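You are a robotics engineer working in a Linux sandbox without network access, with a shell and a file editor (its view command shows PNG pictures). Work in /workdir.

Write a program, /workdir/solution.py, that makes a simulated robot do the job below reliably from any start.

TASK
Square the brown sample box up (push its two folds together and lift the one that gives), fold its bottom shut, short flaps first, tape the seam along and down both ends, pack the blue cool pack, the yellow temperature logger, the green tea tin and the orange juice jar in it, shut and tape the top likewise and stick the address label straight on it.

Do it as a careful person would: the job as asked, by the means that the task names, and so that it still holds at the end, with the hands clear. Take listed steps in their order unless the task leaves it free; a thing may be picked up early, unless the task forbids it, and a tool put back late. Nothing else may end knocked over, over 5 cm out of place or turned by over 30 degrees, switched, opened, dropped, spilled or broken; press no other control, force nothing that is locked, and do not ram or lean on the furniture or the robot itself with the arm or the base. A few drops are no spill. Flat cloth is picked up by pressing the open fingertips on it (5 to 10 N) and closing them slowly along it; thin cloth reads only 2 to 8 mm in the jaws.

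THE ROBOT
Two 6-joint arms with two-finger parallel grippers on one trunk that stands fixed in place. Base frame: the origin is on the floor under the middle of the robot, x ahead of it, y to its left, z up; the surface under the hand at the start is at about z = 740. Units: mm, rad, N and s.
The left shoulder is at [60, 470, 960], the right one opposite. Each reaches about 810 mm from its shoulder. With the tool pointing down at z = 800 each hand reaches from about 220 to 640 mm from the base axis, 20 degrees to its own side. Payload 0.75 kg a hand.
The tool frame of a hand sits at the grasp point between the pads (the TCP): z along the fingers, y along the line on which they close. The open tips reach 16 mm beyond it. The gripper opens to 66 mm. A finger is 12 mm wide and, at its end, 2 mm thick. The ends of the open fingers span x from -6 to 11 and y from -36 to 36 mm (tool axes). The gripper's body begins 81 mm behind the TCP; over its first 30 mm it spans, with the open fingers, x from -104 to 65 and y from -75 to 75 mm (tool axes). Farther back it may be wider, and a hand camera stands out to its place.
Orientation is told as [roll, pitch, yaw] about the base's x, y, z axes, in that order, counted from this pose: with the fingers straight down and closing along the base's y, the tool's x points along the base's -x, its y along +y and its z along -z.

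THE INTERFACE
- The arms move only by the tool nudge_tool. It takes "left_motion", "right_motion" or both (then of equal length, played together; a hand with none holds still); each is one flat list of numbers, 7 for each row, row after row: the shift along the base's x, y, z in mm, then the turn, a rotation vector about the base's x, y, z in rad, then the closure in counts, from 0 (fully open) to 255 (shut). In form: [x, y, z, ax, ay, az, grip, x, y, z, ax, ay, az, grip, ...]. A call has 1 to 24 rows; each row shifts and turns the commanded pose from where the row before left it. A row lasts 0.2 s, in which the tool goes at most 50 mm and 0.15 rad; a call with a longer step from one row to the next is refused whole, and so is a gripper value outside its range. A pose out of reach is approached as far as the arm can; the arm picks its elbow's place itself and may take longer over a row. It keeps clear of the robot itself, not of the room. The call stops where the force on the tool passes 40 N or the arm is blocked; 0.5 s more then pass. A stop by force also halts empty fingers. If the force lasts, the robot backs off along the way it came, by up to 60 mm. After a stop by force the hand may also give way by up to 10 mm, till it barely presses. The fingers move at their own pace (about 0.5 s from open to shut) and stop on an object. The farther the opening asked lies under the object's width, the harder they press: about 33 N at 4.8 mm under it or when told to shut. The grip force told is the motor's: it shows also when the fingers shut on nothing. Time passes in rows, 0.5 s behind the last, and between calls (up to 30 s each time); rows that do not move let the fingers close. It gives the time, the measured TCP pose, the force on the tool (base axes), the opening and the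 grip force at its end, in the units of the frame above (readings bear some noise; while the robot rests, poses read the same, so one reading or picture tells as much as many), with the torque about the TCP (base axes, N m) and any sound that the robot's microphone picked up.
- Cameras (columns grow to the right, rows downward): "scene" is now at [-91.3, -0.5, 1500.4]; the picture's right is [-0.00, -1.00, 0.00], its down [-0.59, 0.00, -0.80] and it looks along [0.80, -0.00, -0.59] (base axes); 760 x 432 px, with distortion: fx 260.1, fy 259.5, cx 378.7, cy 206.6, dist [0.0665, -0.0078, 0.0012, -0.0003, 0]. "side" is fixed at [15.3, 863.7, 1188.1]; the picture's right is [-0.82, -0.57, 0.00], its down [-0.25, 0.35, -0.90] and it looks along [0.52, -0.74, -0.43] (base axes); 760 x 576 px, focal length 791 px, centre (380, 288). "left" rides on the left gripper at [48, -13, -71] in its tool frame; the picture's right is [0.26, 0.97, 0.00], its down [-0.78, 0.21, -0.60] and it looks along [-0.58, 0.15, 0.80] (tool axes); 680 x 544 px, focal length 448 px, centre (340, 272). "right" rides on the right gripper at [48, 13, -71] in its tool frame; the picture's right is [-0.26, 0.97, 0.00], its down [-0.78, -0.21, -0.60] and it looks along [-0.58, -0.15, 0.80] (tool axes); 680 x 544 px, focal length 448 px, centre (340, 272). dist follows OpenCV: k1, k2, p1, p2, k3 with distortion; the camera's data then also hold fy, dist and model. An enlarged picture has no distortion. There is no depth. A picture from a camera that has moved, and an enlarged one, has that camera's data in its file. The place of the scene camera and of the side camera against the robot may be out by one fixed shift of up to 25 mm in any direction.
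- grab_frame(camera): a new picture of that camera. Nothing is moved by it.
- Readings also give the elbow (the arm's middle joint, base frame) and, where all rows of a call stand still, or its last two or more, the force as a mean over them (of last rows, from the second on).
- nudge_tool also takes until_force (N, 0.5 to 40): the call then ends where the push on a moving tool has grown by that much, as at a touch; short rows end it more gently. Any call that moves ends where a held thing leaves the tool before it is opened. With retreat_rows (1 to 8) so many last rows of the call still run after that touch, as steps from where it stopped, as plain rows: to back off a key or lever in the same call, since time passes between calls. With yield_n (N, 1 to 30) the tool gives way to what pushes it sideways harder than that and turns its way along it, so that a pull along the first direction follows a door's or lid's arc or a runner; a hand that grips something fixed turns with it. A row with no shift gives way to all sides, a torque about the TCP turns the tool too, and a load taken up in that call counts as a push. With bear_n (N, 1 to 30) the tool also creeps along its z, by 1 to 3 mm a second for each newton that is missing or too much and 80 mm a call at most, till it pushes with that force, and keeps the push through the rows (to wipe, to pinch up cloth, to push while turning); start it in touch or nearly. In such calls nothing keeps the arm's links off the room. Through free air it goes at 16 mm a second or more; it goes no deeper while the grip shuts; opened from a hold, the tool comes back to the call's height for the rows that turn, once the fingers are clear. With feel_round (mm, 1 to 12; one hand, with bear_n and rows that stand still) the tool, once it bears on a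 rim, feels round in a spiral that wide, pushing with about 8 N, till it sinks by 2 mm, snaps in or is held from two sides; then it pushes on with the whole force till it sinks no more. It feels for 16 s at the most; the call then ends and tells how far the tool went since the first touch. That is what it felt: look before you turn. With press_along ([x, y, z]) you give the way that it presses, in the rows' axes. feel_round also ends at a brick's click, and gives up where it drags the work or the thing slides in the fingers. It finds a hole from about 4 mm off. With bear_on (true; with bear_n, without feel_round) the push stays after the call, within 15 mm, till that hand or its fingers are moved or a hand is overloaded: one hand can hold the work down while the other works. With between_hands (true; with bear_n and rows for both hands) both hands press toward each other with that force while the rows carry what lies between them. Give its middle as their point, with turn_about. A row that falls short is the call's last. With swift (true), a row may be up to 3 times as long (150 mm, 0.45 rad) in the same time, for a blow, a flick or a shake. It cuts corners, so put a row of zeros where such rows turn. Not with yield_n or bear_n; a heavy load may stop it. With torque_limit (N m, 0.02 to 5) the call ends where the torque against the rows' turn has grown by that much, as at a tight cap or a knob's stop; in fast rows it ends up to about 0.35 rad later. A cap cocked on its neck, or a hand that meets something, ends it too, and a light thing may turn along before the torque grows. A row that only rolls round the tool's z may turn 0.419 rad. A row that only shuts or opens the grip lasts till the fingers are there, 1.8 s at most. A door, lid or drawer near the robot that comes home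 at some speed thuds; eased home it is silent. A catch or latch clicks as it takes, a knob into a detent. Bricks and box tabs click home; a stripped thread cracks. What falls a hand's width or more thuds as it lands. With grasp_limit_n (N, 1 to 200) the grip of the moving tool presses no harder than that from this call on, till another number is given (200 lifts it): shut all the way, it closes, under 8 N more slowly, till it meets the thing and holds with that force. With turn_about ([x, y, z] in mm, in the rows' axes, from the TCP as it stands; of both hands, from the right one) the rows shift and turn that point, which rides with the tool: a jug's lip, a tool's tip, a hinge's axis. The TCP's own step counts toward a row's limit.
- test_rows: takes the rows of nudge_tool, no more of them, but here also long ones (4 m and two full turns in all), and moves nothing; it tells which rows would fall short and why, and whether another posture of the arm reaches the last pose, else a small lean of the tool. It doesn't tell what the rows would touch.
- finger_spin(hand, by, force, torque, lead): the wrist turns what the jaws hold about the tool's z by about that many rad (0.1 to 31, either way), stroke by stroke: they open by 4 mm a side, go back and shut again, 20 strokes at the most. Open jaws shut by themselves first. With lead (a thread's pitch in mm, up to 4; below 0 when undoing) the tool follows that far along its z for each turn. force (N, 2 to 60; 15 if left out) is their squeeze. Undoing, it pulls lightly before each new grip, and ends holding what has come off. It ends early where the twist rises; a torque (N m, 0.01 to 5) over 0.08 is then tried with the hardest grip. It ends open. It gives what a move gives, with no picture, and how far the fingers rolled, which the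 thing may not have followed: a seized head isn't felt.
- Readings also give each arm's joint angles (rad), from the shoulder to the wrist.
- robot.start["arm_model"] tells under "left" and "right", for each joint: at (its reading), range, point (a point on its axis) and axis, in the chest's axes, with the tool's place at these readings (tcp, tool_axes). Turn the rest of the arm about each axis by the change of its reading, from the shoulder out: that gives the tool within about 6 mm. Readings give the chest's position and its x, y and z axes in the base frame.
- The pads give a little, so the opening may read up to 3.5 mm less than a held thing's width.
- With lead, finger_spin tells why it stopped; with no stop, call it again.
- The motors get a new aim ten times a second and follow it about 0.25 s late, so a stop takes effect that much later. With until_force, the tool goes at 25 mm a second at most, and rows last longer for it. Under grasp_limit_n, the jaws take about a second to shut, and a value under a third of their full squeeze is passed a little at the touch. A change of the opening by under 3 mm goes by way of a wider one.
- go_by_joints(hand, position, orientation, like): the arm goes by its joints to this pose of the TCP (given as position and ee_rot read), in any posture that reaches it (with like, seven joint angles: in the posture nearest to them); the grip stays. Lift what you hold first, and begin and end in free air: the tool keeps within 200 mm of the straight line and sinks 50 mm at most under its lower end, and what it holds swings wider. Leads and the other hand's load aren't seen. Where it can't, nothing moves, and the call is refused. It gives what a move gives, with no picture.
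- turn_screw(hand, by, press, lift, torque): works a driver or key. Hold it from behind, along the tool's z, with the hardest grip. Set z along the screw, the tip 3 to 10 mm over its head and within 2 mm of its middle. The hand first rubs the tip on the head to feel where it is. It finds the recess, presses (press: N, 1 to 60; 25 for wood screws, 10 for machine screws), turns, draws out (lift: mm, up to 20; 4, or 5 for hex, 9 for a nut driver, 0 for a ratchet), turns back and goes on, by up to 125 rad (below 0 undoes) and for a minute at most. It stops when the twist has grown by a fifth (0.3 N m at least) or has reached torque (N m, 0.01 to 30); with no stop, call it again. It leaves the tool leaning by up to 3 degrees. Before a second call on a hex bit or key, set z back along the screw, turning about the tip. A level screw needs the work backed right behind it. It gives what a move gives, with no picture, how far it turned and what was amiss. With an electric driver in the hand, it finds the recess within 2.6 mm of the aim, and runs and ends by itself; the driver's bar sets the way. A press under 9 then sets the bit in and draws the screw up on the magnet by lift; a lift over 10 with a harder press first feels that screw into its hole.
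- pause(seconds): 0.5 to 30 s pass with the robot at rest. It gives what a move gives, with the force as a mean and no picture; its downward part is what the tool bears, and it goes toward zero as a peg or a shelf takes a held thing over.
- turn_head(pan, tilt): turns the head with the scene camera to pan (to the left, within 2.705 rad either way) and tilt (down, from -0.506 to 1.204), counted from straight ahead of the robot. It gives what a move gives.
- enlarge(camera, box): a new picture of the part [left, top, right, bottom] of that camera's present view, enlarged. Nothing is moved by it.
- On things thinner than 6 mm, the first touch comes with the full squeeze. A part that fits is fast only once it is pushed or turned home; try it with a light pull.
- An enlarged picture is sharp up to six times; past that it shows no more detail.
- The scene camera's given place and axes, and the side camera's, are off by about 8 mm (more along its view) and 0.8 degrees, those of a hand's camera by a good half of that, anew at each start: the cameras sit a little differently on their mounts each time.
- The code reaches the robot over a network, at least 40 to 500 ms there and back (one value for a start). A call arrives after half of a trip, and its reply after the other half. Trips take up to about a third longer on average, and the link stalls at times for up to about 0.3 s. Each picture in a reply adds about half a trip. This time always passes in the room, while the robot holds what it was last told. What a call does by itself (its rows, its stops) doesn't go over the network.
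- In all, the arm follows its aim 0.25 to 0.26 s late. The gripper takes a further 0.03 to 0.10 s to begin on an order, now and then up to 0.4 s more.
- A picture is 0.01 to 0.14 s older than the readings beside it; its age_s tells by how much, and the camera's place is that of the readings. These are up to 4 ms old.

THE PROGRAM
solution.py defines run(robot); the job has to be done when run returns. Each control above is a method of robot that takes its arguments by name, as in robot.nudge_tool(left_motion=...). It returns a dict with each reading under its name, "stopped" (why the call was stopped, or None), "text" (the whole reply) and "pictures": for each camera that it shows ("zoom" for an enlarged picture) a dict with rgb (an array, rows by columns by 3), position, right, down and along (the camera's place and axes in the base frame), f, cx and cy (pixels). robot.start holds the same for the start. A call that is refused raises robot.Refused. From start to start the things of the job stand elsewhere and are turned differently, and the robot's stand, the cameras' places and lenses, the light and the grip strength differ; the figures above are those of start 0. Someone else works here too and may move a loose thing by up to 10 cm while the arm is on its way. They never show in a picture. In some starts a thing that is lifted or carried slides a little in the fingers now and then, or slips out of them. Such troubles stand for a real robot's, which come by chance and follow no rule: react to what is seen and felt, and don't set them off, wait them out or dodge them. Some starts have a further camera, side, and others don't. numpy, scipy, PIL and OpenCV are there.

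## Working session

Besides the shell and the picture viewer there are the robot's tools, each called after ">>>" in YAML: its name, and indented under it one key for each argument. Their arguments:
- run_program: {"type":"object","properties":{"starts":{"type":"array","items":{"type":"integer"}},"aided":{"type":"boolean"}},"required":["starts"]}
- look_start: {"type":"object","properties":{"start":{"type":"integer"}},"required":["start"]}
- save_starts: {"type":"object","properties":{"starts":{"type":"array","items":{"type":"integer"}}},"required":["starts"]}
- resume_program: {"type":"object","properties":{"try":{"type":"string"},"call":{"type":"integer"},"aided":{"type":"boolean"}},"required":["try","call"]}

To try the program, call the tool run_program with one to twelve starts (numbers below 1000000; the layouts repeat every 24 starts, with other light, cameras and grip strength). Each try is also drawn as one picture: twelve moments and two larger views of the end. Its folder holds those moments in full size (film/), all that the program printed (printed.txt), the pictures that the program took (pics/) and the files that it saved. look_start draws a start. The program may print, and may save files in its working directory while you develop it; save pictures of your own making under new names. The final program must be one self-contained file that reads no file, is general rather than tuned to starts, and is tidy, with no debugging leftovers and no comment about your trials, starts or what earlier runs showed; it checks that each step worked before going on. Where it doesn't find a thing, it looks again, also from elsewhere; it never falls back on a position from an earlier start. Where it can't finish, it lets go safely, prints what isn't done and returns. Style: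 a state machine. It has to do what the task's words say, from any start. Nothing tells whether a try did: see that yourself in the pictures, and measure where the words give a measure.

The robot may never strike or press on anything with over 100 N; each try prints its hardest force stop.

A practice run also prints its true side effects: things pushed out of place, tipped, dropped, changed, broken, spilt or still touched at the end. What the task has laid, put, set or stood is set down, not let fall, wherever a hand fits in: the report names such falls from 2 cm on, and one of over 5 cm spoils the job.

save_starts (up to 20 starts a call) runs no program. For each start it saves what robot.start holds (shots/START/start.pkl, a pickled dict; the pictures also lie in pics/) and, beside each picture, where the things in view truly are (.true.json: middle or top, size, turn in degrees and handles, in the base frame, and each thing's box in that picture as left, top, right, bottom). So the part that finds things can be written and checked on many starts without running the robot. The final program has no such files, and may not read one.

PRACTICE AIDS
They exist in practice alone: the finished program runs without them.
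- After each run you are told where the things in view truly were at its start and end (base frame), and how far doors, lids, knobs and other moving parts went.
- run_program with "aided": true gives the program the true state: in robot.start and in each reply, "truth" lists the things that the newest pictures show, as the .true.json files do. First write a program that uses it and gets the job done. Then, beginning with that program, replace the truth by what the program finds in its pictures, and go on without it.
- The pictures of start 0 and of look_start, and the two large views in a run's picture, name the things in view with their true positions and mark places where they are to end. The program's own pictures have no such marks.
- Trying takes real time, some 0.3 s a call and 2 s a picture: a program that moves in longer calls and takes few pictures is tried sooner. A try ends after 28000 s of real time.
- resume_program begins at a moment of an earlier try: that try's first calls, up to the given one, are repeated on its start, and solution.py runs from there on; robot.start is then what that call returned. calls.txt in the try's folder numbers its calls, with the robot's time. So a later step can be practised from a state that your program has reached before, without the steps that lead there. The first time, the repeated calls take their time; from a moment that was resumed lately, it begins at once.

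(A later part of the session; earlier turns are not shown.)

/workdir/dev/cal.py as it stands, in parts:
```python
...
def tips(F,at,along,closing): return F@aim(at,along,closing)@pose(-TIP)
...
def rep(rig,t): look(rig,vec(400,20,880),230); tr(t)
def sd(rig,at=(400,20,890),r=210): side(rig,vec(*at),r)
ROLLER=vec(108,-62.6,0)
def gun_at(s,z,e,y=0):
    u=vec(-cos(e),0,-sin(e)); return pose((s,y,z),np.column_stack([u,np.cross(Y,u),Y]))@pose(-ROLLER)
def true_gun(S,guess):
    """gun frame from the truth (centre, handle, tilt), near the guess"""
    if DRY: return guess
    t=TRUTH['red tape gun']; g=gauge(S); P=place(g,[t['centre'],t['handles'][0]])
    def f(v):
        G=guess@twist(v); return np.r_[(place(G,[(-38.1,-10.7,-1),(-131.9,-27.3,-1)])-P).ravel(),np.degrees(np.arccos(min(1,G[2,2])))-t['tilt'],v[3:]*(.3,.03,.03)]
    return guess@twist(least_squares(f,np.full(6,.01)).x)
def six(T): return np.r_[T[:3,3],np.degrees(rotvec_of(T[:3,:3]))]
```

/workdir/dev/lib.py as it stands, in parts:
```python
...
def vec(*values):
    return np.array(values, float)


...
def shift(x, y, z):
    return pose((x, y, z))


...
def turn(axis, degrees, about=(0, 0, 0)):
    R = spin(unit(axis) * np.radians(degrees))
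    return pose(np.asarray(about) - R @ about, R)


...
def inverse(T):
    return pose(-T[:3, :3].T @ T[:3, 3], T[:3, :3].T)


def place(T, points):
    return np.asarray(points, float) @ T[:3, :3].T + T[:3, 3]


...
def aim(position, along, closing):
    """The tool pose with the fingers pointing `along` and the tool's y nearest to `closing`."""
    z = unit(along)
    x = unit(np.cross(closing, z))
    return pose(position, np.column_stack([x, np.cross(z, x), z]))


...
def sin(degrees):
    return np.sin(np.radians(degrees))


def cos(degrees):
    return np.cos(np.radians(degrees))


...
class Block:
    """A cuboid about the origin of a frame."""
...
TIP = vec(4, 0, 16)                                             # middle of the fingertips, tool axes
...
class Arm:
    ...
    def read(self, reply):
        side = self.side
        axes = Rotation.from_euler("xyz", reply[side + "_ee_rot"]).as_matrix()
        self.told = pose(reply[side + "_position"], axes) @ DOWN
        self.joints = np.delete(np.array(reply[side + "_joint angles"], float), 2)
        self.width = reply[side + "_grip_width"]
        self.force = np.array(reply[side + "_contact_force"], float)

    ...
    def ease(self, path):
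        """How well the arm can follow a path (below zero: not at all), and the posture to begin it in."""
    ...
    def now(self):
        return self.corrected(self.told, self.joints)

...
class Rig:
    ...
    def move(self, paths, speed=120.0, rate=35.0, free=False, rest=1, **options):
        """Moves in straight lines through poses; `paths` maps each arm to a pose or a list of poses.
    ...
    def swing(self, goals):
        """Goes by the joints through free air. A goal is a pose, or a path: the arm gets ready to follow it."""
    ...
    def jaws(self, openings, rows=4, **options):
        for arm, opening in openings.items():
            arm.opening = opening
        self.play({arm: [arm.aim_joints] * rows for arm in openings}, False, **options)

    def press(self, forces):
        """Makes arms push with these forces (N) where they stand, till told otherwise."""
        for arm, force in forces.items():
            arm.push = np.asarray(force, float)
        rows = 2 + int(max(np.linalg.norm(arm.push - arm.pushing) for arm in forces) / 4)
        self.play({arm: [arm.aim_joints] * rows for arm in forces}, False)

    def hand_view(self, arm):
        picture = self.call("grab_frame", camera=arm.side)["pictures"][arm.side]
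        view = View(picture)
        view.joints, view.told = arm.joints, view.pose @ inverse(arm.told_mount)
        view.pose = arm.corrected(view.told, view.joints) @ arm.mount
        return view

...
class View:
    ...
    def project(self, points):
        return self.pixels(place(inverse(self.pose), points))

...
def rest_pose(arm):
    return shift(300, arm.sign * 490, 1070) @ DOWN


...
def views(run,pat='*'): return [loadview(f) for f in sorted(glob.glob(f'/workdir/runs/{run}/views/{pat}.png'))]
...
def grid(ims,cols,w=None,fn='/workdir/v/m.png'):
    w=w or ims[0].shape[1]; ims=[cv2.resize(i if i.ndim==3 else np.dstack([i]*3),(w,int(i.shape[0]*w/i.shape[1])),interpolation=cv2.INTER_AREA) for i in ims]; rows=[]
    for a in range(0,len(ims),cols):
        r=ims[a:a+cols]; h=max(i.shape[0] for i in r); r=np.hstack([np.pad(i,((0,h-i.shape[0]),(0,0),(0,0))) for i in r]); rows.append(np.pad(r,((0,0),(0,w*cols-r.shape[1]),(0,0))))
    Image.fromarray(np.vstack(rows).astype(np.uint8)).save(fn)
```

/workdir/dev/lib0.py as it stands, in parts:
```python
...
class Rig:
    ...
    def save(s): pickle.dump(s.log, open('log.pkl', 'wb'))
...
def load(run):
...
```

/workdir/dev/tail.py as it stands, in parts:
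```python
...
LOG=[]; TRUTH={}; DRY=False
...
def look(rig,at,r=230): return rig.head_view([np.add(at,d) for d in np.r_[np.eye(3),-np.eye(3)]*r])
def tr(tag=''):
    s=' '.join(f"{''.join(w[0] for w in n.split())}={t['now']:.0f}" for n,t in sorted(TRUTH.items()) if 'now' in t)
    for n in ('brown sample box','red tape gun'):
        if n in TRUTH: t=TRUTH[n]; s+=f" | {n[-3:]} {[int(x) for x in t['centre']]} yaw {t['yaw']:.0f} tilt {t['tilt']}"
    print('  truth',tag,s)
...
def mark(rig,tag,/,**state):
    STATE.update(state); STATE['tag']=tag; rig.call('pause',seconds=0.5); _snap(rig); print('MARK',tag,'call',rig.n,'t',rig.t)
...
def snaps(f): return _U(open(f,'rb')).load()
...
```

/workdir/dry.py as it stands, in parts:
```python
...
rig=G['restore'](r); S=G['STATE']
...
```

View /workdir/v/m.png

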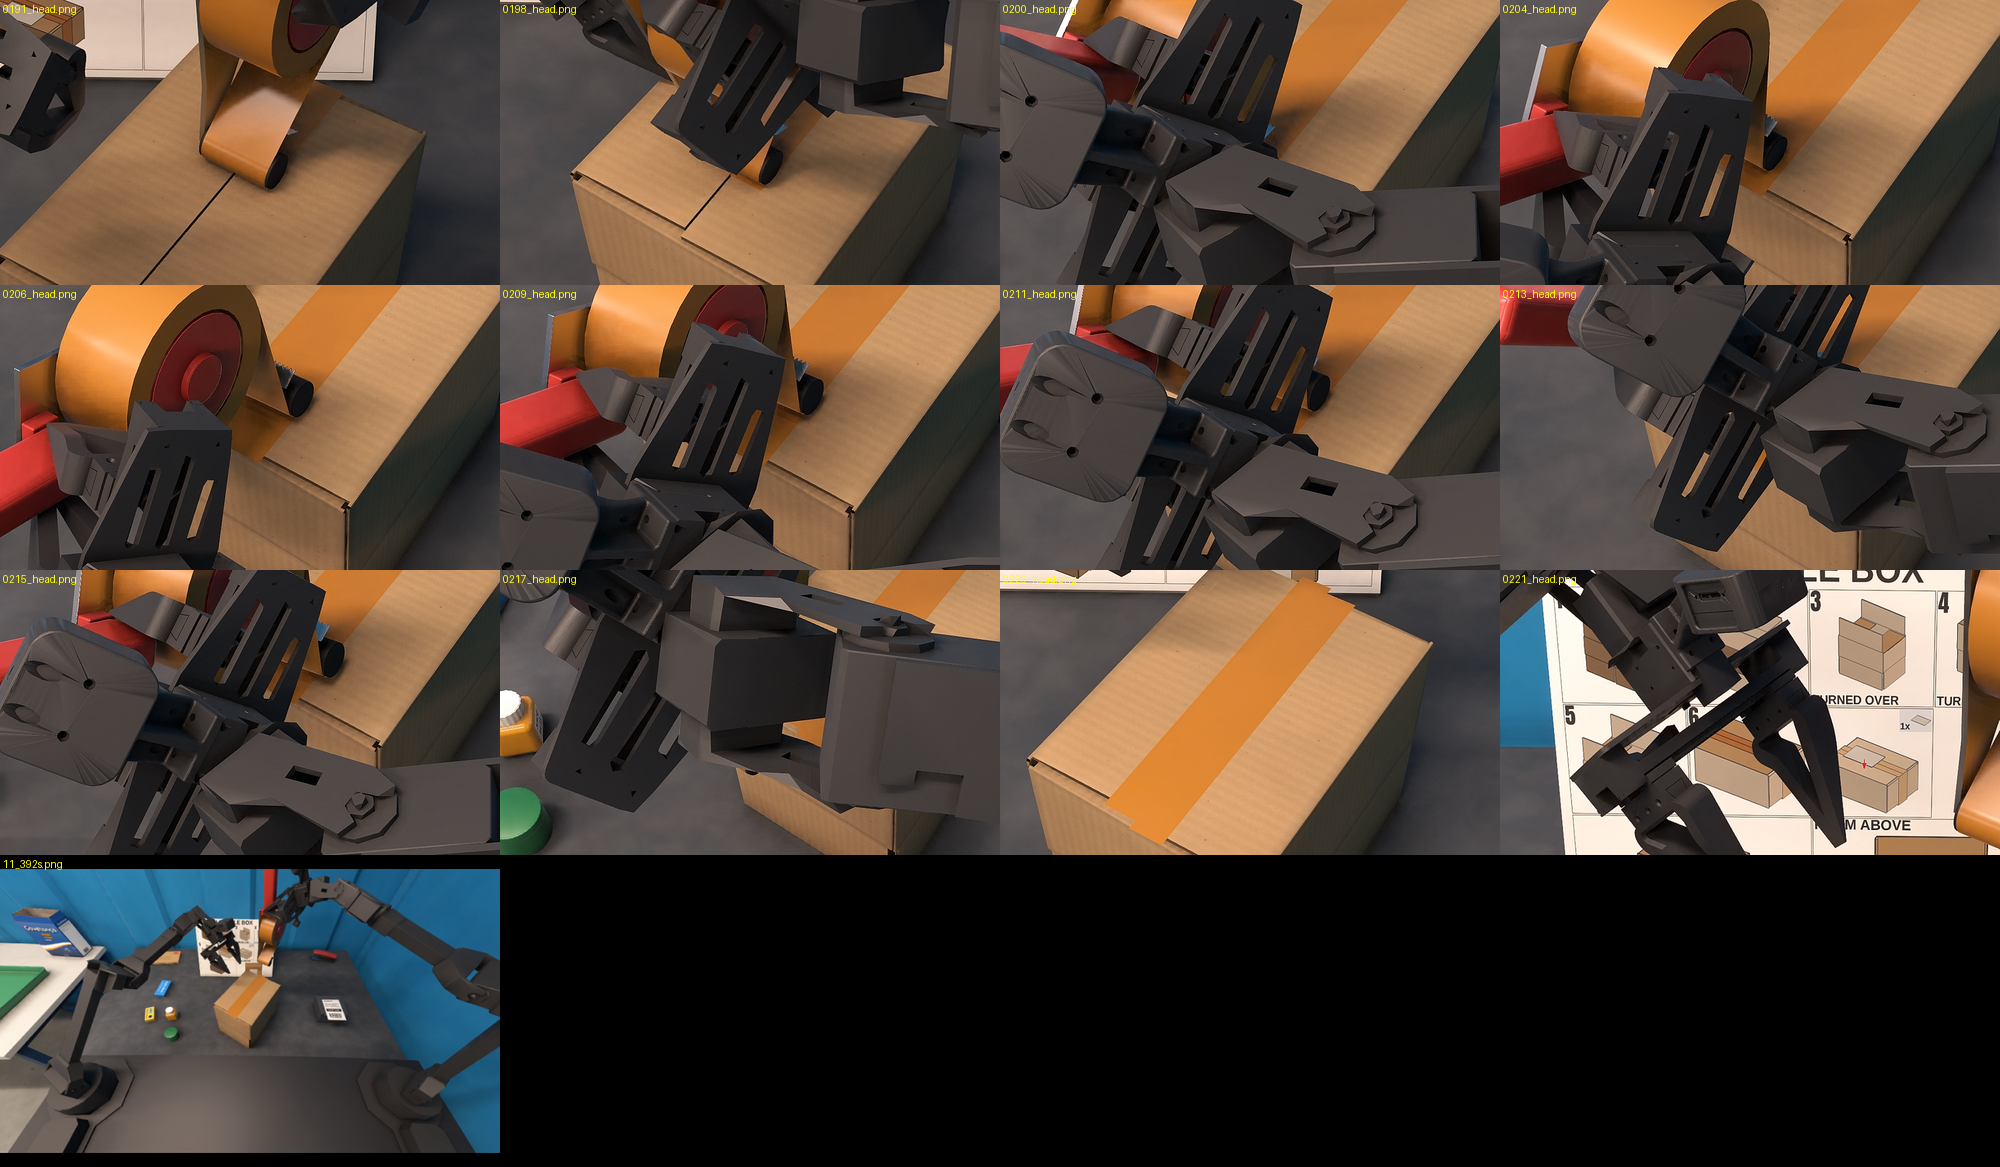

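```bash
cd /workdir
cd dev; cat > a14.py <<'E'
from lib import *
exec(open('tail.py').read()); exec(open('cal.py').read())
S=snaps('/workdir/runs/026_start3/snaps.pkl')[-1]['state']; g=S['g']; ims=[]
def circ(c,r,z): a=np.linspace(0,2*np.pi,40); return np.c_[c[0]+r*np.cos(a),c[1]+r*np.sin(a),z+0*a]
def draw(v,G,at,h,k):
    c=v.project(place(G,at)); x0,y0=int(c[0]-h),int(c[1]-h); im=cv2.resize(np.pad(v.rgb,((400,400),(400,400),(0,0)))[y0+400:y0+400+2*h,x0+400:x0+400+2*h],None,fx=k,fy=k,interpolation=cv2.INTER_CUBIC); im=(255*(im/255)**.6).astype(np.uint8)
    for P in (circ(ROLLER,12,25),circ(ROLLER,12,-25),circ((0,0),55,24),circ((0,0),38,25),np.array([(95.3,-35.4,z) for z in(-25,25)])):
        for p in (v.project(place(G,P))-(x0,y0)+.5)*k: cv2.circle(im,tuple(map(int,p)),1,(0,255,255),-1)
    ims.append(im)
for n in('0179','0188'):
    v=views('026_start3',n+'*')[0]; draw(v,v.arms['right']['now']@inverse(g),(75,-45,0),150,2)
v=views('023_start3','0142*')[0]; draw(v,S['G'],(55,-25,0),150,2)
grid(ims,3)
E
python3 a14.py
```

```text
(no output)
```

View /workdir/v/m.png

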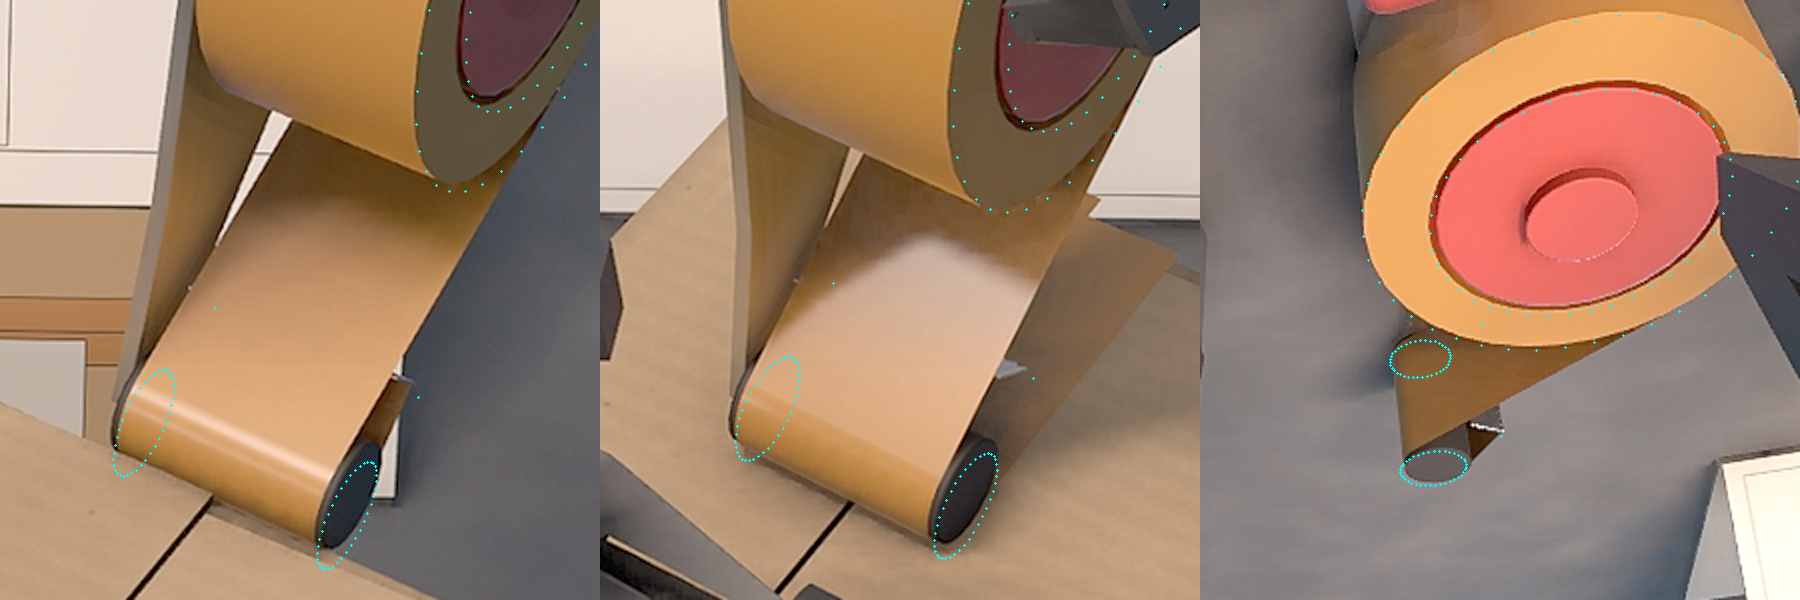

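```bash
cd /workdir; sed -i 's/(-38.1,-10.7,-1),(-131.9,-27.3,-1)/(-33.8,-10,-1),(-127.6,-26.6,-1)/' dev/cal.py; cat > dev/e18.py <<'E'
def main(rig,S,tag):
    L,R=rig.arms; B=S['B']; M=B@shift(0,0,52.5)@turn(Z,90); g=S['g']=shift(4.3,0,0)@S['g']; I=inverse(M)
    R.push_point=place(inverse(g),ROLLER); P=lambda s,z,e:M@gun_at(s,z,e)@g
    def st(t,pic=False):
        G=I@R.now@inverse(g); print(rig.n,t,'roller',place(G,ROLLER),'e %.0f'%np.degrees(np.arctan2(-G[2,0],-G[0,0])),'w',R.width)
        if pic: look(rig,place(M@G,ROLLER),100)
    def push(s,z): R.push=s*M[:3,0]+z*Z
    W=135.7
    for e,f in ((95,8),(105,4),(118,4),(130,4),(130,8)):
        rig.move({R:P(-155,-60,e)},free=True); rig.move({R:P(-W,-60,e)},speed=30); rig.press({R:f*M[:3,0]}); st((e,f))
        rig.move({R:P(-W,-35,e)},speed=25); st('up')
        if any('rip' in l.split('heard')[1] for x in LOG[-3:] for l in x[3]['text'].split('\n') if 'heard' in l): break
        push(0,0)
    rig.move({R:P(-W,0,e)},speed=40); st('edge',1); push(0,0); rig.move({R:[P(-W,20,e),P(-112,20,e)]},speed=40); st('over',1); push(2,-5); rig.move({R:P(-108,12,e)},speed=30); st('on top',1)
    rig.move({R:P(-20,12,75)},speed=50); st(-20,1)
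    H=lambda z,e=45:tips(M,(-10,-68,z),(0,cos(e),-sin(e)),-X)
    L.push=0*Z; rig.move({L:[shift(0,0,40)@L.goal,shift(0,80,110)@L.goal]},speed=80)
    rig.obstacles=[Block(B@shift(0,0,-43),(89,124,96))]
    rig.swing({L:[H(50),H(0)]}); rig.move({L:H(4)},speed=50); rig.press({L:-12*Z})
    rig.move({R:P(112,12,45)},speed=50); st(112); mark(rig,'end',**S)
    push(3,0); rig.move({R:P(150,8,36)},speed=40); st('beyond',1); push(0,-3); rig.move({R:P(146,-20,32)},speed=30); st('below'); sd(rig,place(M,(130,0,0)),90)
    push(-4,-3); rig.move({R:P(W,-25,32)},speed=30); st('wall'); rig.move({R:P(W,-75,32)},speed=30); st('down',1); mark(rig,'down',**S)
    for e in (42,50,58): rig.move({R:P(W+max(e-50,0)*.4,-75,e)},speed=30); st(e)
    push(0,0); rig.move({R:P(160,-80,56)},speed=30); st('off'); rig.move({R:P(175,-60,60)},speed=30); st('off',1)
    rig.move({R:P(180,80,60)}); st('up'); rig.move({R:P(-100,100,80)}); look(rig,place(M,(0,0,-30)),120); tr()
E
./b dev/cal.py dev/e18.py && ./dry.py 3 025:167 | tail -2
```

```text
215 up roller [178.5   3.1  78.9] e 60 w 0.0
dry ok 217 calls 91 s
```

>>> resume_program:
  try: "025_start3"
  call: 167
  aided: true

```text
start 3: the program ran to its end; ended at 381 s after 35 calls; force stops 0; side effects: parcel back bottom is still touched; parcel gun is still touched; picture: runs/028_start3/film.png
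truly, at the start (base frame, mm): brown sample box middle [415.0, 170.0, 742.0], turned -90.0 degrees; blue cool pack middle [585.0, 454.0, 752.0], turned 176.0 degrees; brown sample box inside top [370.0, 170.0, 828.0], turned -90.0 degrees; yellow temperature logger middle [416.0, 466.0, 750.0], turned -163.0 degrees; green tea tin middle [301.0, 328.0, 760.0], turned 100.0 degrees; orange juice jar middle [407.0, 358.0, 770.0], turned 14.0 degrees; address label middle [410.0, -390.0, 815.0], turned -90.0 degrees; brown sample box back bottom flap middle [321.0, 0.0, 752.0], turned to 0.0 degrees (shut 90.0, open 0.0); brown sample box back wall middle [415.0, 0.0, 752.0], turned to 178.0 degrees (shut 90.0, open 0.0); brown sample box back top flap middle [509.0, 0.0, 752.0], turned to 0.0 degrees (shut 90.0, open 0.0); brown sample box front bottom flap middle [321.0, 170.0, 742.0], turned to 0.0 degrees (shut 90.0, open 0.0); brown sample box left bottom flap middle [325.0, 205.0, 749.0], turned to 0.0 degrees (shut 90.0, open 0.0); brown sample box left wall middle [415.0, 205.0, 749.0], turned to 2.0 degrees (shut 90.0, open 0.0); red tape gun middle [424.0, -233.0, 769.0], turned 5.0 degrees; brown sample box front top flap middle [509.0, 170.0, 742.0], turned to 0.0 degrees (shut 90.0, open 0.0); brown sample box left top flap middle [505.0, 205.0, 749.0], turned to 0.0 degrees (shut 90.0, open 0.0)
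truly, at the end (base frame, mm): brown sample box middle [348.0, -82.0, 876.0], turned -31.0 degrees; blue cool pack middle [585.0, 454.0, 752.0], turned 176.0 degrees; brown sample box inside top [393.0, -7.0, 921.0], turned -31.0 degrees; yellow temperature logger middle [416.0, 466.0, 750.0], turned -163.0 degrees; green tea tin middle [301.0, 328.0, 760.0], turned 100.0 degrees; orange juice jar middle [407.0, 358.0, 770.0], turned 14.0 degrees; address label middle [410.0, -390.0, 815.0], turned -90.0 degrees; brown sample box back bottom flap middle [421.0, 27.0, 927.0], turned to 90.3 degrees (shut 90.0, open 0.0); brown sample box back wall middle [443.0, 64.0, 876.0], turned to 92.3 degrees (shut 90.0, open 0.0); red tape gun middle [499.0, -77.0, 1171.0], turned -44.0 degrees; brown sample box right bottom flap middle [464.0, -48.0, 923.0], turned to 90.0 degrees (shut 90.0, open 0.0); brown sample box front bottom flap middle [370.0, -45.0, 927.0], turned to 90.2 degrees (shut 90.0, open 0.0); brown sample box left bottom flap middle [327.0, 30.0, 923.0], turned to 90.0 degrees (shut 90.0, open 0.0); brown sample box right wall middle [500.0, -72.0, 876.0], turned to 87.7 degrees (shut 90.0, open 0.0); brown sample box back top flap middle [443.0, 64.0, 783.0], turned to -0.0 degrees (shut 90.0, open 0.0); brown sample box left wall middle [291.0, 54.0, 876.0], turned to 87.7 degrees (shut 90.0, open 0.0)
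truly, parts that move: brown sample box back bottom flap turns from 90 (shut) to 0 (open) degrees: 0 at the start, 0 to 90.3 on the way, 90.3 at the end; brown sample box back wall turns from 90 (shut) to 0 (open) degrees: 178 at the start, 92.3 to 178 on the way, 92.3 at the end; brown sample box back top flap turns from 90 (shut) to 0 (open) degrees: 0 at the start, 0 to 0.7 on the way, -0 at the end; brown sample box front bottom flap turns from 90 (shut) to 0 (open) degrees: 0 at the start, 0 to 90.3 on the way, 90.2 at the end; brown sample box left bottom flap turns from 90 (shut) to 0 (open) degrees: 0 at the start, 0 to 90 on the way, 90 at the end; brown sample box left wall turns from 90 (shut) to 0 (open) degrees: 2 at the start, 2 to 87.7 on the way, 87.7 at the end; brown sample box front top flap turns from 90 (shut) to 0 (open) degrees: 0 at the start, 0 to 1.3 on the way, 1.3 at the end; brown sample box left top flap turns from 90 (shut) to 0 (open) degrees: 0 at the start, 0 to 0 on the way, -0 at the end
170 (95, 8) roller [-122.9   -3.6  -63.2] e 97 w 22.3
  ! 171 ['heard: rip']
171 up roller [-118.7   -2.8  -42.3] e 98 w 22.7
  ! 172 ['heard: rip']
172 edge roller [-118.2   -3.5   -5. ] e 98 w 22.7
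174 over roller [-111.3   -1.7   16. ] e 95 w 21.9
  ! 176 ['heard: rip']
176 on top roller [-96.4  -2.3  12.6] e 97 w 21.9
  ! 178 ['heard: rip, rip']
178 -20 roller [-7.9 -1.2 12.8] e 77 w 21.9
  ! 184 ['heard: rip, rip, rip, rip']
184 112 roller [119.9   1.6   3.2] e 46 w 22.6
MARK end call 185 t 351.4
186 beyond roller [167.6   2.1  -1.5] e 39 w 22.0
188 below roller [155.6   4.7 -39.2] e 35 w 22.0
190 wall roller [137.    2.6 -44.3] e 33 w 22.0
191 down roller [136.    4.4 -91.1] e 34 w 22.0
  ! 193 ['heard: snap']
MARK down call 193 t 363.5
194 42 roller [138.8   3.5 -91. ] e 42 w 22.0
195 50 roller [148.4   2.1 -85.6] e 51 w 22.0
196 58 roller [157.3   1.2 -78.2] e 59 w 22.0
197 off roller [166.2   2.3 -85.7] e 58 w 22.0
198 off roller [182.   -1.2 -67.9] e 61 w 22.0
200 up roller [185.7   2.1  69.1] e 61 w 22.0
  truth  bbf=90 btf=-0 bw=92 fbf=90 lbf=90 lw=88 rbf=90 rw=88 | box [348, -82, 876] yaw -31 tilt 90 | gun [499, -77, 1171] yaw -44 tilt 89
real 101 cpu 2
```

```bash
cd /workdir; head -c 1500 runs/028_start3/printed.txt; ./lv '*' 4 460
```

```text
170 (95, 8) roller [-122.9   -3.6  -63.2] e 97 w 22.3
  ! 171 ['heard: rip']
171 up roller [-118.7   -2.8  -42.3] e 98 w 22.7
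  ! 172 ['heard: rip']
172 edge roller [-118.2   -3.5   -5. ] e 98 w 22.7
174 over roller [-111.3   -1.7   16. ] e 95 w 21.9
  ! 176 ['heard: rip']
176 on top roller [-96.4  -2.3  12.6] e 97 w 21.9
  ! 178 ['heard: rip, rip']
178 -20 roller [-7.9 -1.2 12.8] e 77 w 21.9
  ! 184 ['heard: rip, rip, rip, rip']
184 112 roller [119.9   1.6   3.2] e 46 w 22.6
MARK end call 185 t 351.4
186 beyond roller [167.6   2.1  -1.5] e 39 w 22.0
188 below roller [155.6   4.7 -39.2] e 35 w 22.0
190 wall roller [137.    2.6 -44.3] e 33 w 22.0
191 down roller [136.    4.4 -91.1] e 34 w 22.0
  ! 193 ['heard: snap']
MARK down call 193 t 363.5
194 42 roller [138.8   3.5 -91. ] e 42 w 22.0
195 50 roller [148.4   2.1 -85.6] e 51 w 22.0
196 58 roller [157.3   1.2 -78.2] e 59 w 22.0
197 off roller [166.2   2.3 -85.7] e 58 w 22.0
198 off roller [182.   -1.2 -67.9] e 61 w 22.0
200 up roller [185.7   2.1  69.1] e 61 w 22.0
  truth  bbf=90 btf=-0 bw=92 fbf=90 lbf=90 lw=88 rbf=90 rw=88 | box [348, -82, 876] yaw -31 tilt 90 | gun [499, -77, 1171] yaw -44 tilt 89
real 101 cpu 2
```

View /workdir/v/m.png

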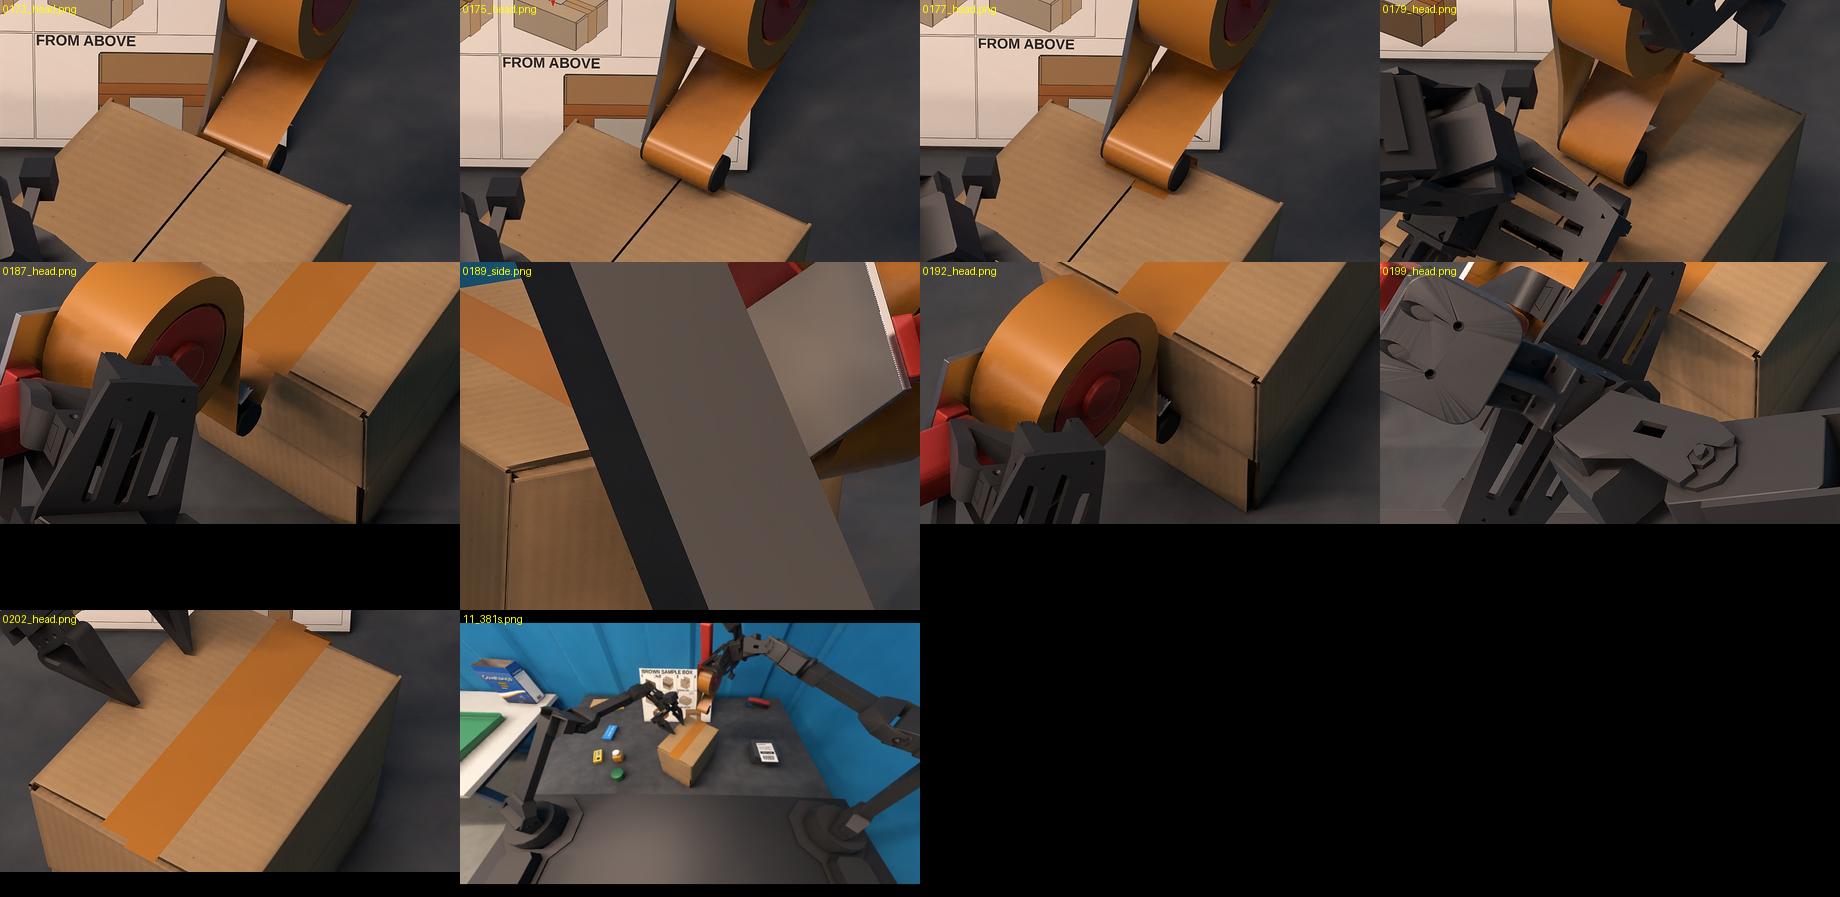

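```bash
cd /workdir; python3 - <<'E'
from PIL import Image
import numpy as np
r='runs/028_start3/'
def c(f,b): 
    im=Image.open(r+f).convert('RGB').crop(b).resize((600,480),Image.BICUBIC); return (255*(np.array(im)/255)**.7).astype('uint8')
a=[c('views/0175_head.png',(290,150,490,310)),c('views/0177_head.png',(290,160,490,320)),c('views/0179_head.png',(340,60,590,260))]
b=[c('views/0187_head.png',(320,90,570,290)),c('views/0192_head.png',(280,60,580,300)),c('film/11_381s.png',(300,170,450,290))]
Image.fromarray(np.vstack([np.hstack(a),np.hstack(b)])).save('v/m.png')
E
python3 - <<'E'
import pickle
L=pickle.load(open('/workdir/runs/028_start3/log.pkl','rb'))
print({k:v for k,v in L[3][3].items() if k not in('truth','text') and not k.startswith(('left','right','chest'))}, [l for l in L[3][3]['text'].split('\n') if 'heard' in l])
print(sorted({t['name'] for x in L for t in x[3].get('truth',[])}))
print([(x[0],x[1][:3],x[3].get('time_s'),[l for l in x[3]['text'].split('\n') if 'heard' in l]) for x in L if x[0]>182][:12])
E
```

```text
{'stopped': None, 'time_s': 320.7, 'head pan, tilt': [0.002, 0.901], 'heard': 'rip'} ['heard: rip']
['address label', 'blue cool pack', 'brown sample box', 'brown sample box back bottom flap', 'brown sample box back top flap', 'brown sample box back wall', 'brown sample box front bottom flap', 'brown sample box front top flap', 'brown sample box inside', 'brown sample box left bottom flap', 'brown sample box left top flap', 'brown sample box left wall', 'brown sample box right bottom flap', 'brown sample box right wall', 'green tea tin', 'orange juice jar', 'red tape gun', 'yellow temperature logger']
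[(183, 'nud', 344.6, []), (184, 'nud', 350.1, ['heard: rip, rip, rip, rip']), (185, 'pau', 351.4, []), (186, 'nud', 354.2, []), (187, 'enl', None, []), (188, 'nud', 357.1, []), (189, 'enl', None, []), (190, 'nud', 359.0, []), (191, 'nud', 361.8, []), (192, 'enl', None, []), (193, 'pau', 363.5, ['heard: snap']), (194, 'nud', 365.7, [])]
```

View /workdir/v/m.png

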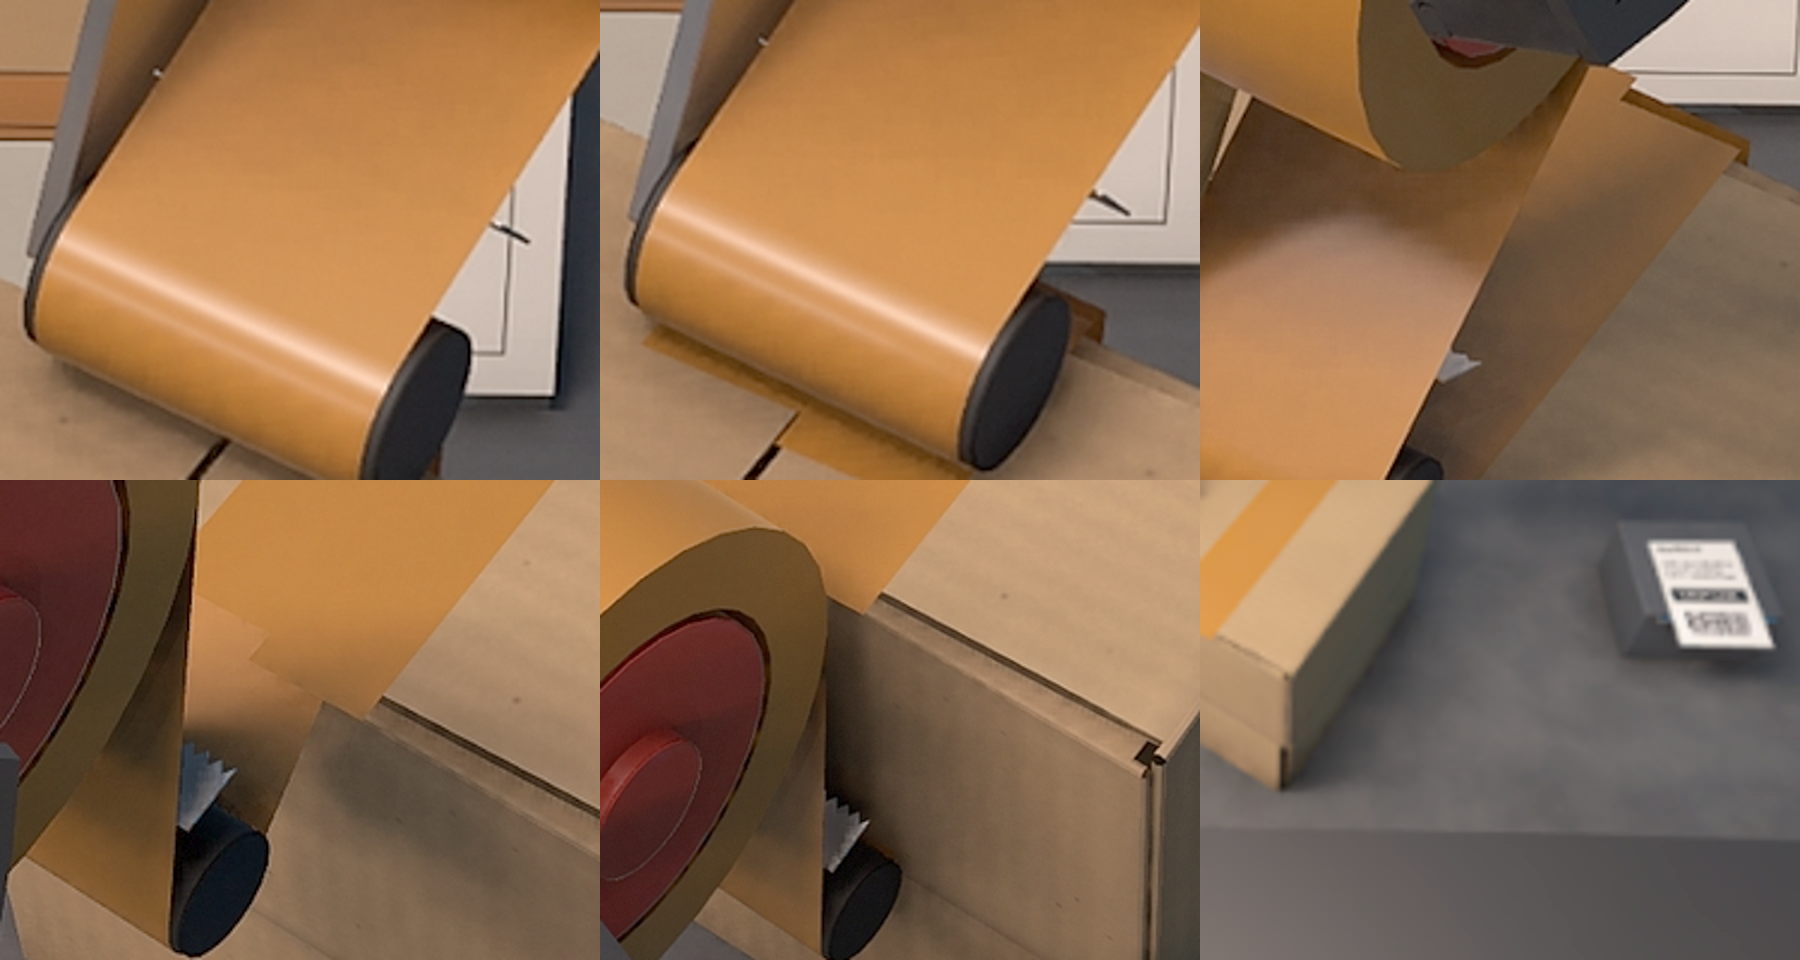

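```bash
cd /workdir
cat > dev/e19.py <<'E'
def main(rig,S,tag):
    L,R=rig.arms; B=S['B']; M=B@shift(0,0,52.5)@turn(Z,90); g=S['g']; I=inverse(M)
    P=lambda s,z,e:M@gun_at(s,z,e)@g
    def st(t,pic=False):
        G=I@R.now@inverse(g); print(rig.n,t,'roller',place(G,ROLLER),'e %.0f'%np.degrees(np.arctan2(-G[2,0],-G[0,0])),'w',R.width,I[:3,:3]@R.force)
        if pic: look(rig,place(M,(124,0,-40)),80); print('    true',place(I@true_gun(S,M@G),ROLLER) if 'red tape gun' in TRUTH else '')
    def push(s,z): R.push=s*M[:3,0]+z*Z
    W=135.7
    push(3,0); rig.move({R:P(140,5,34)},speed=40); st('beyond'); push(0,-2); rig.move({R:P(138,-12,30)},speed=30); st('below')
    for f,z in ((5,-20),(7,-32),(9,-44),(11,-56)):
        rig.press({R:-f*M[:3,0]-2*Z}); rig.move({R:P(W,z,30)},speed=30); st(f,1)
    rig.move({R:P(W,-5,30)},speed=30); st('back up',1); rig.move({R:P(W,-60,30)},speed=30); st('down',1)
    push(0,0)
    for s in (150,170,190,210): rig.move({R:P(s,-60+(s-150),30+(s-150)*.6)},speed=60); st(s)
    rig.move({R:P(200,100,70)}); st('up'); rig.move({R:P(-100,130,80)}); look(rig,place(M,(0,0,-30)),130); tr()
    G=S['G']; g0=inverse(true_gun(S,R.now@inverse(g)))@R.now; print(six(g@inverse(g0)))
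    rig.swing({R:shift(0,0,100)@G@g0}); rig.hand_view(R); rig.move({R:shift(0,0,20)@G@g0},free=True); rig.move({R:shift(0,0,-2)@G@g0},speed=40); R.load=(0,Z); R.load_balls=np.zeros((0,4)); R.push_point=TIP; rig.jaws({R:55}); rig.move({R:shift(0,0,110)@R.goal})
    L.push=0*Z; rig.move({L:shift(0,40,80)@L.goal})
    C=aim(place(M,(-270,130,40)),M[:3,:3]@vec(146,-130,-100),np.cross(M[:3,:3]@vec(146,-130,-100),Z))@turn(Z,90)
    for k in (0,180):
        T=C@turn(Z,k)@inverse(R.mount)
        if R.ease([T])[0]>0: rig.swing({R:[T]}); rig.hand_view(R); break
    else: print('no view')
    rig.swing({R:rest_pose(R)}); rep(rig,'done'); mark(rig,'taped',**S)
E
./b dev/cal.py dev/e19.py && ./dry.py 3 028:185 | tail -3
```

```text
[-0. -0.  0. -0. -0.  0.]
mark taped 222 62
dry ok 222 calls 62 s
```

>>> resume_program:
  try: "028_start3"
  call: 185
  aided: true

```text
start 3: the program ran to its end; ended at 419 s after 38 calls; force stops 0; side effects: none; picture: runs/029_start3/film.png
truly, at the start (base frame, mm): brown sample box middle [415.0, 170.0, 742.0], turned -90.0 degrees; blue cool pack middle [585.0, 454.0, 752.0], turned 176.0 degrees; brown sample box inside top [370.0, 170.0, 828.0], turned -90.0 degrees; yellow temperature logger middle [416.0, 466.0, 750.0], turned -163.0 degrees; green tea tin middle [301.0, 328.0, 760.0], turned 100.0 degrees; orange juice jar middle [407.0, 358.0, 770.0], turned 14.0 degrees; address label middle [410.0, -390.0, 815.0], turned -90.0 degrees; brown sample box back bottom flap middle [321.0, 0.0, 752.0], turned to 0.0 degrees (shut 90.0, open 0.0); brown sample box back wall middle [415.0, 0.0, 752.0], turned to 178.0 degrees (shut 90.0, open 0.0); brown sample box back top flap middle [509.0, 0.0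, 752.0], turned to 0.0 degrees (shut 90.0, open 0.0); brown sample box front bottom flap middle [321.0, 170.0, 742.0], turned to 0.0 degrees (shut 90.0, open 0.0); brown sample box left bottom flap middle [325.0, 205.0, 749.0], turned to 0.0 degrees (shut 90.0, open 0.0); brown sample box left wall middle [415.0, 205.0, 749.0], turned to 2.0 degrees (shut 90.0, open 0.0); red tape gun middle [424.0, -233.0, 769.0], turned 5.0 degrees; brown sample box front top flap middle [509.0, 170.0, 742.0], turned to 0.0 degrees (shut 90.0, open 0.0); brown sample box left top flap middle [505.0, 205.0, 749.0], turned to 0.0 degrees (shut 90.0, open 0.0)
truly, at the end (base frame, mm): brown sample box middle [350.0, -79.0, 876.0], turned -30.0 degrees; blue cool pack middle [585.0, 454.0, 752.0], turned 176.0 degrees; brown sample box inside top [394.0, -4.0, 921.0], turned -30.0 degrees; yellow temperature logger middle [416.0, 466.0, 750.0], turned -163.0 degrees; green tea tin middle [301.0, 328.0, 760.0], turned 100.0 degrees; orange juice jar middle [407.0, 358.0, 770.0], turned 14.0 degrees; address label middle [410.0, -390.0, 815.0], turned -90.0 degrees; brown sample box back bottom flap middle [421.0, 30.0, 927.0], turned to 90.3 degrees (shut 90.0, open 0.0); brown sample box back wall middle [443.0, 68.0, 876.0], turned to 92.3 degrees (shut 90.0, open 0.0); brown sample box left bottom flap middle [328.0, 33.0, 923.0], turned to 90.0 degrees (shut 90.0, open 0.0); brown sample box right bottom flap middle [465.0, -44.0, 923.0], turned to 90.0 degrees (shut 90.0, open 0.0); brown sample box front bottom flap middle [372.0, -42.0, 927.0], turned to 90.1 degrees (shut 90.0, open 0.0); brown sample box left wall middle [291.0, 56.0, 876.0], turned to 87.7 degrees (shut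 90.0, open 0.0); brown sample box right wall middle [502.0, -67.0, 876.0], turned to 87.7 degrees (shut 90.0, open 0.0); brown sample box back top flap middle [443.0, 67.0, 783.0], turned to 0.1 degrees (shut 90.0, open 0.0); brown sample box left top flap middle [291.0, 56.0, 787.0], turned to -0.0 degrees (shut 90.0, open 0.0)
truly, parts that move: brown sample box back bottom flap turns from 90 (shut) to 0 (open) degrees: 0 at the start, 0 to 90.3 on the way, 90.3 at the end; brown sample box back wall turns from 90 (shut) to 0 (open) degrees: 178 at the start, 92.3 to 178 on the way, 92.3 at the end; brown sample box back top flap turns from 90 (shut) to 0 (open) degrees: 0 at the start, 0 to 0.9 on the way, 0.1 at the end; brown sample box front bottom flap turns from 90 (shut) to 0 (open) degrees: 0 at the start, 0 to 90.3 on the way, 90.1 at the end; brown sample box left bottom flap turns from 90 (shut) to 0 (open) degrees: 0 at the start, 0 to 90 on the way, 90 at the end; brown sample box left wall turns from 90 (shut) to 0 (open) degrees: 2 at the start, 2 to 87.7 on the way, 87.7 at the end; brown sample box front top flap turns from 90 (shut) to 0 (open) degrees: 0 at the start, 0 to 1.4 on the way, 1.2 at the end; brown sample box left top flap turns from 90 (shut) to 0 (open) degrees: 0 at the start, 0 to 0 on the way, -0 at the end
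186 beyond roller [156.7   1.4  -4.9] e 37 w 21.7 [-7.3  8.  -4.7]
187 below roller [145.7   2.6 -27. ] e 33 w 21.7 [ 0.  -1.9 -2.5]
189 5 roller [136.2   1.8 -30.5] e 31 w 21.7 [ 5.3 -1.7 -0.2]
    true [136.6   3.  -34.6]
  ! 191 ['heard: snap, rip']
  ! 192 ['heard: rip']
192 7 roller [134.3   2.  -42.7] e 31 w 21.7 [ 6.  -1.  -0.7]
    true [135.8   2.7 -48.4]
195 9 roller [131.3   1.1 -53.8] e 30 w 21.8 [ 6.5 -0.9 -0.9]
    true [136.    1.3 -63.4]
198 11 roller [125.9  -0.  -64.7] e 29 w 22.9 [ 6.8 -1.1 -1.2]
    true [137.5   2.9 -80.7]
  ! 200 ['heard: rip']
200 back up roller [124.3  -1.1 -19. ] e 29 w 23.0 [ 4.1  1.  -9.4]
    true [136.5   2.6 -36.5]
  ! 202 ['heard: rip']
202 down roller [121.9   0.4 -68.1] e 29 w 23.0 [ 7.1 -1.9 -0.8]
    true [136.4   4.9 -87.4]
204 150 roller [154.4   2.  -63.1] e 31 w 23.1 [-7.4  7.3 -3.6]
205 170 roller [176.3  -2.1 -49.9] e 43 w 23.1 [ 1.   0.9 -8.9]
206 190 roller [196.7  -3.1 -26.2] e 55 w 23.1 [ 3.2 -3.1 -6.6]
  ! 207 ['heard: snap']
207 210 roller [216.4  -1.3  -5.5] e 67 w 22.5 [ 5.7 -7.6 -4.6]
208 up roller [204.8   1.8  86.4] e 71 w 22.0 [ -3.7   6.6 -10.2]
  truth  bbf=90 btf=-0 bw=92 fbf=90 lbf=90 lw=88 rbf=90 rw=88 | box [348, -81, 876] yaw -31 tilt 90 | gun [499, -76, 1199] yaw -39 tilt 89
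[ 5.1 -3.9  0.3 -0.5 -0.4 -2.7]
  truth done bbf=90 btf=0 bw=92 fbf=90 lbf=90 ltf=-0 lw=88 rbf=90 rw=88 | box [350, -79, 876] yaw -30 tilt 90
MARK taped call 223 t 418.8
real 86 cpu 2
```

```bash
cd /workdir; ./lv '*' 4 460
```

```text
(no output)
```

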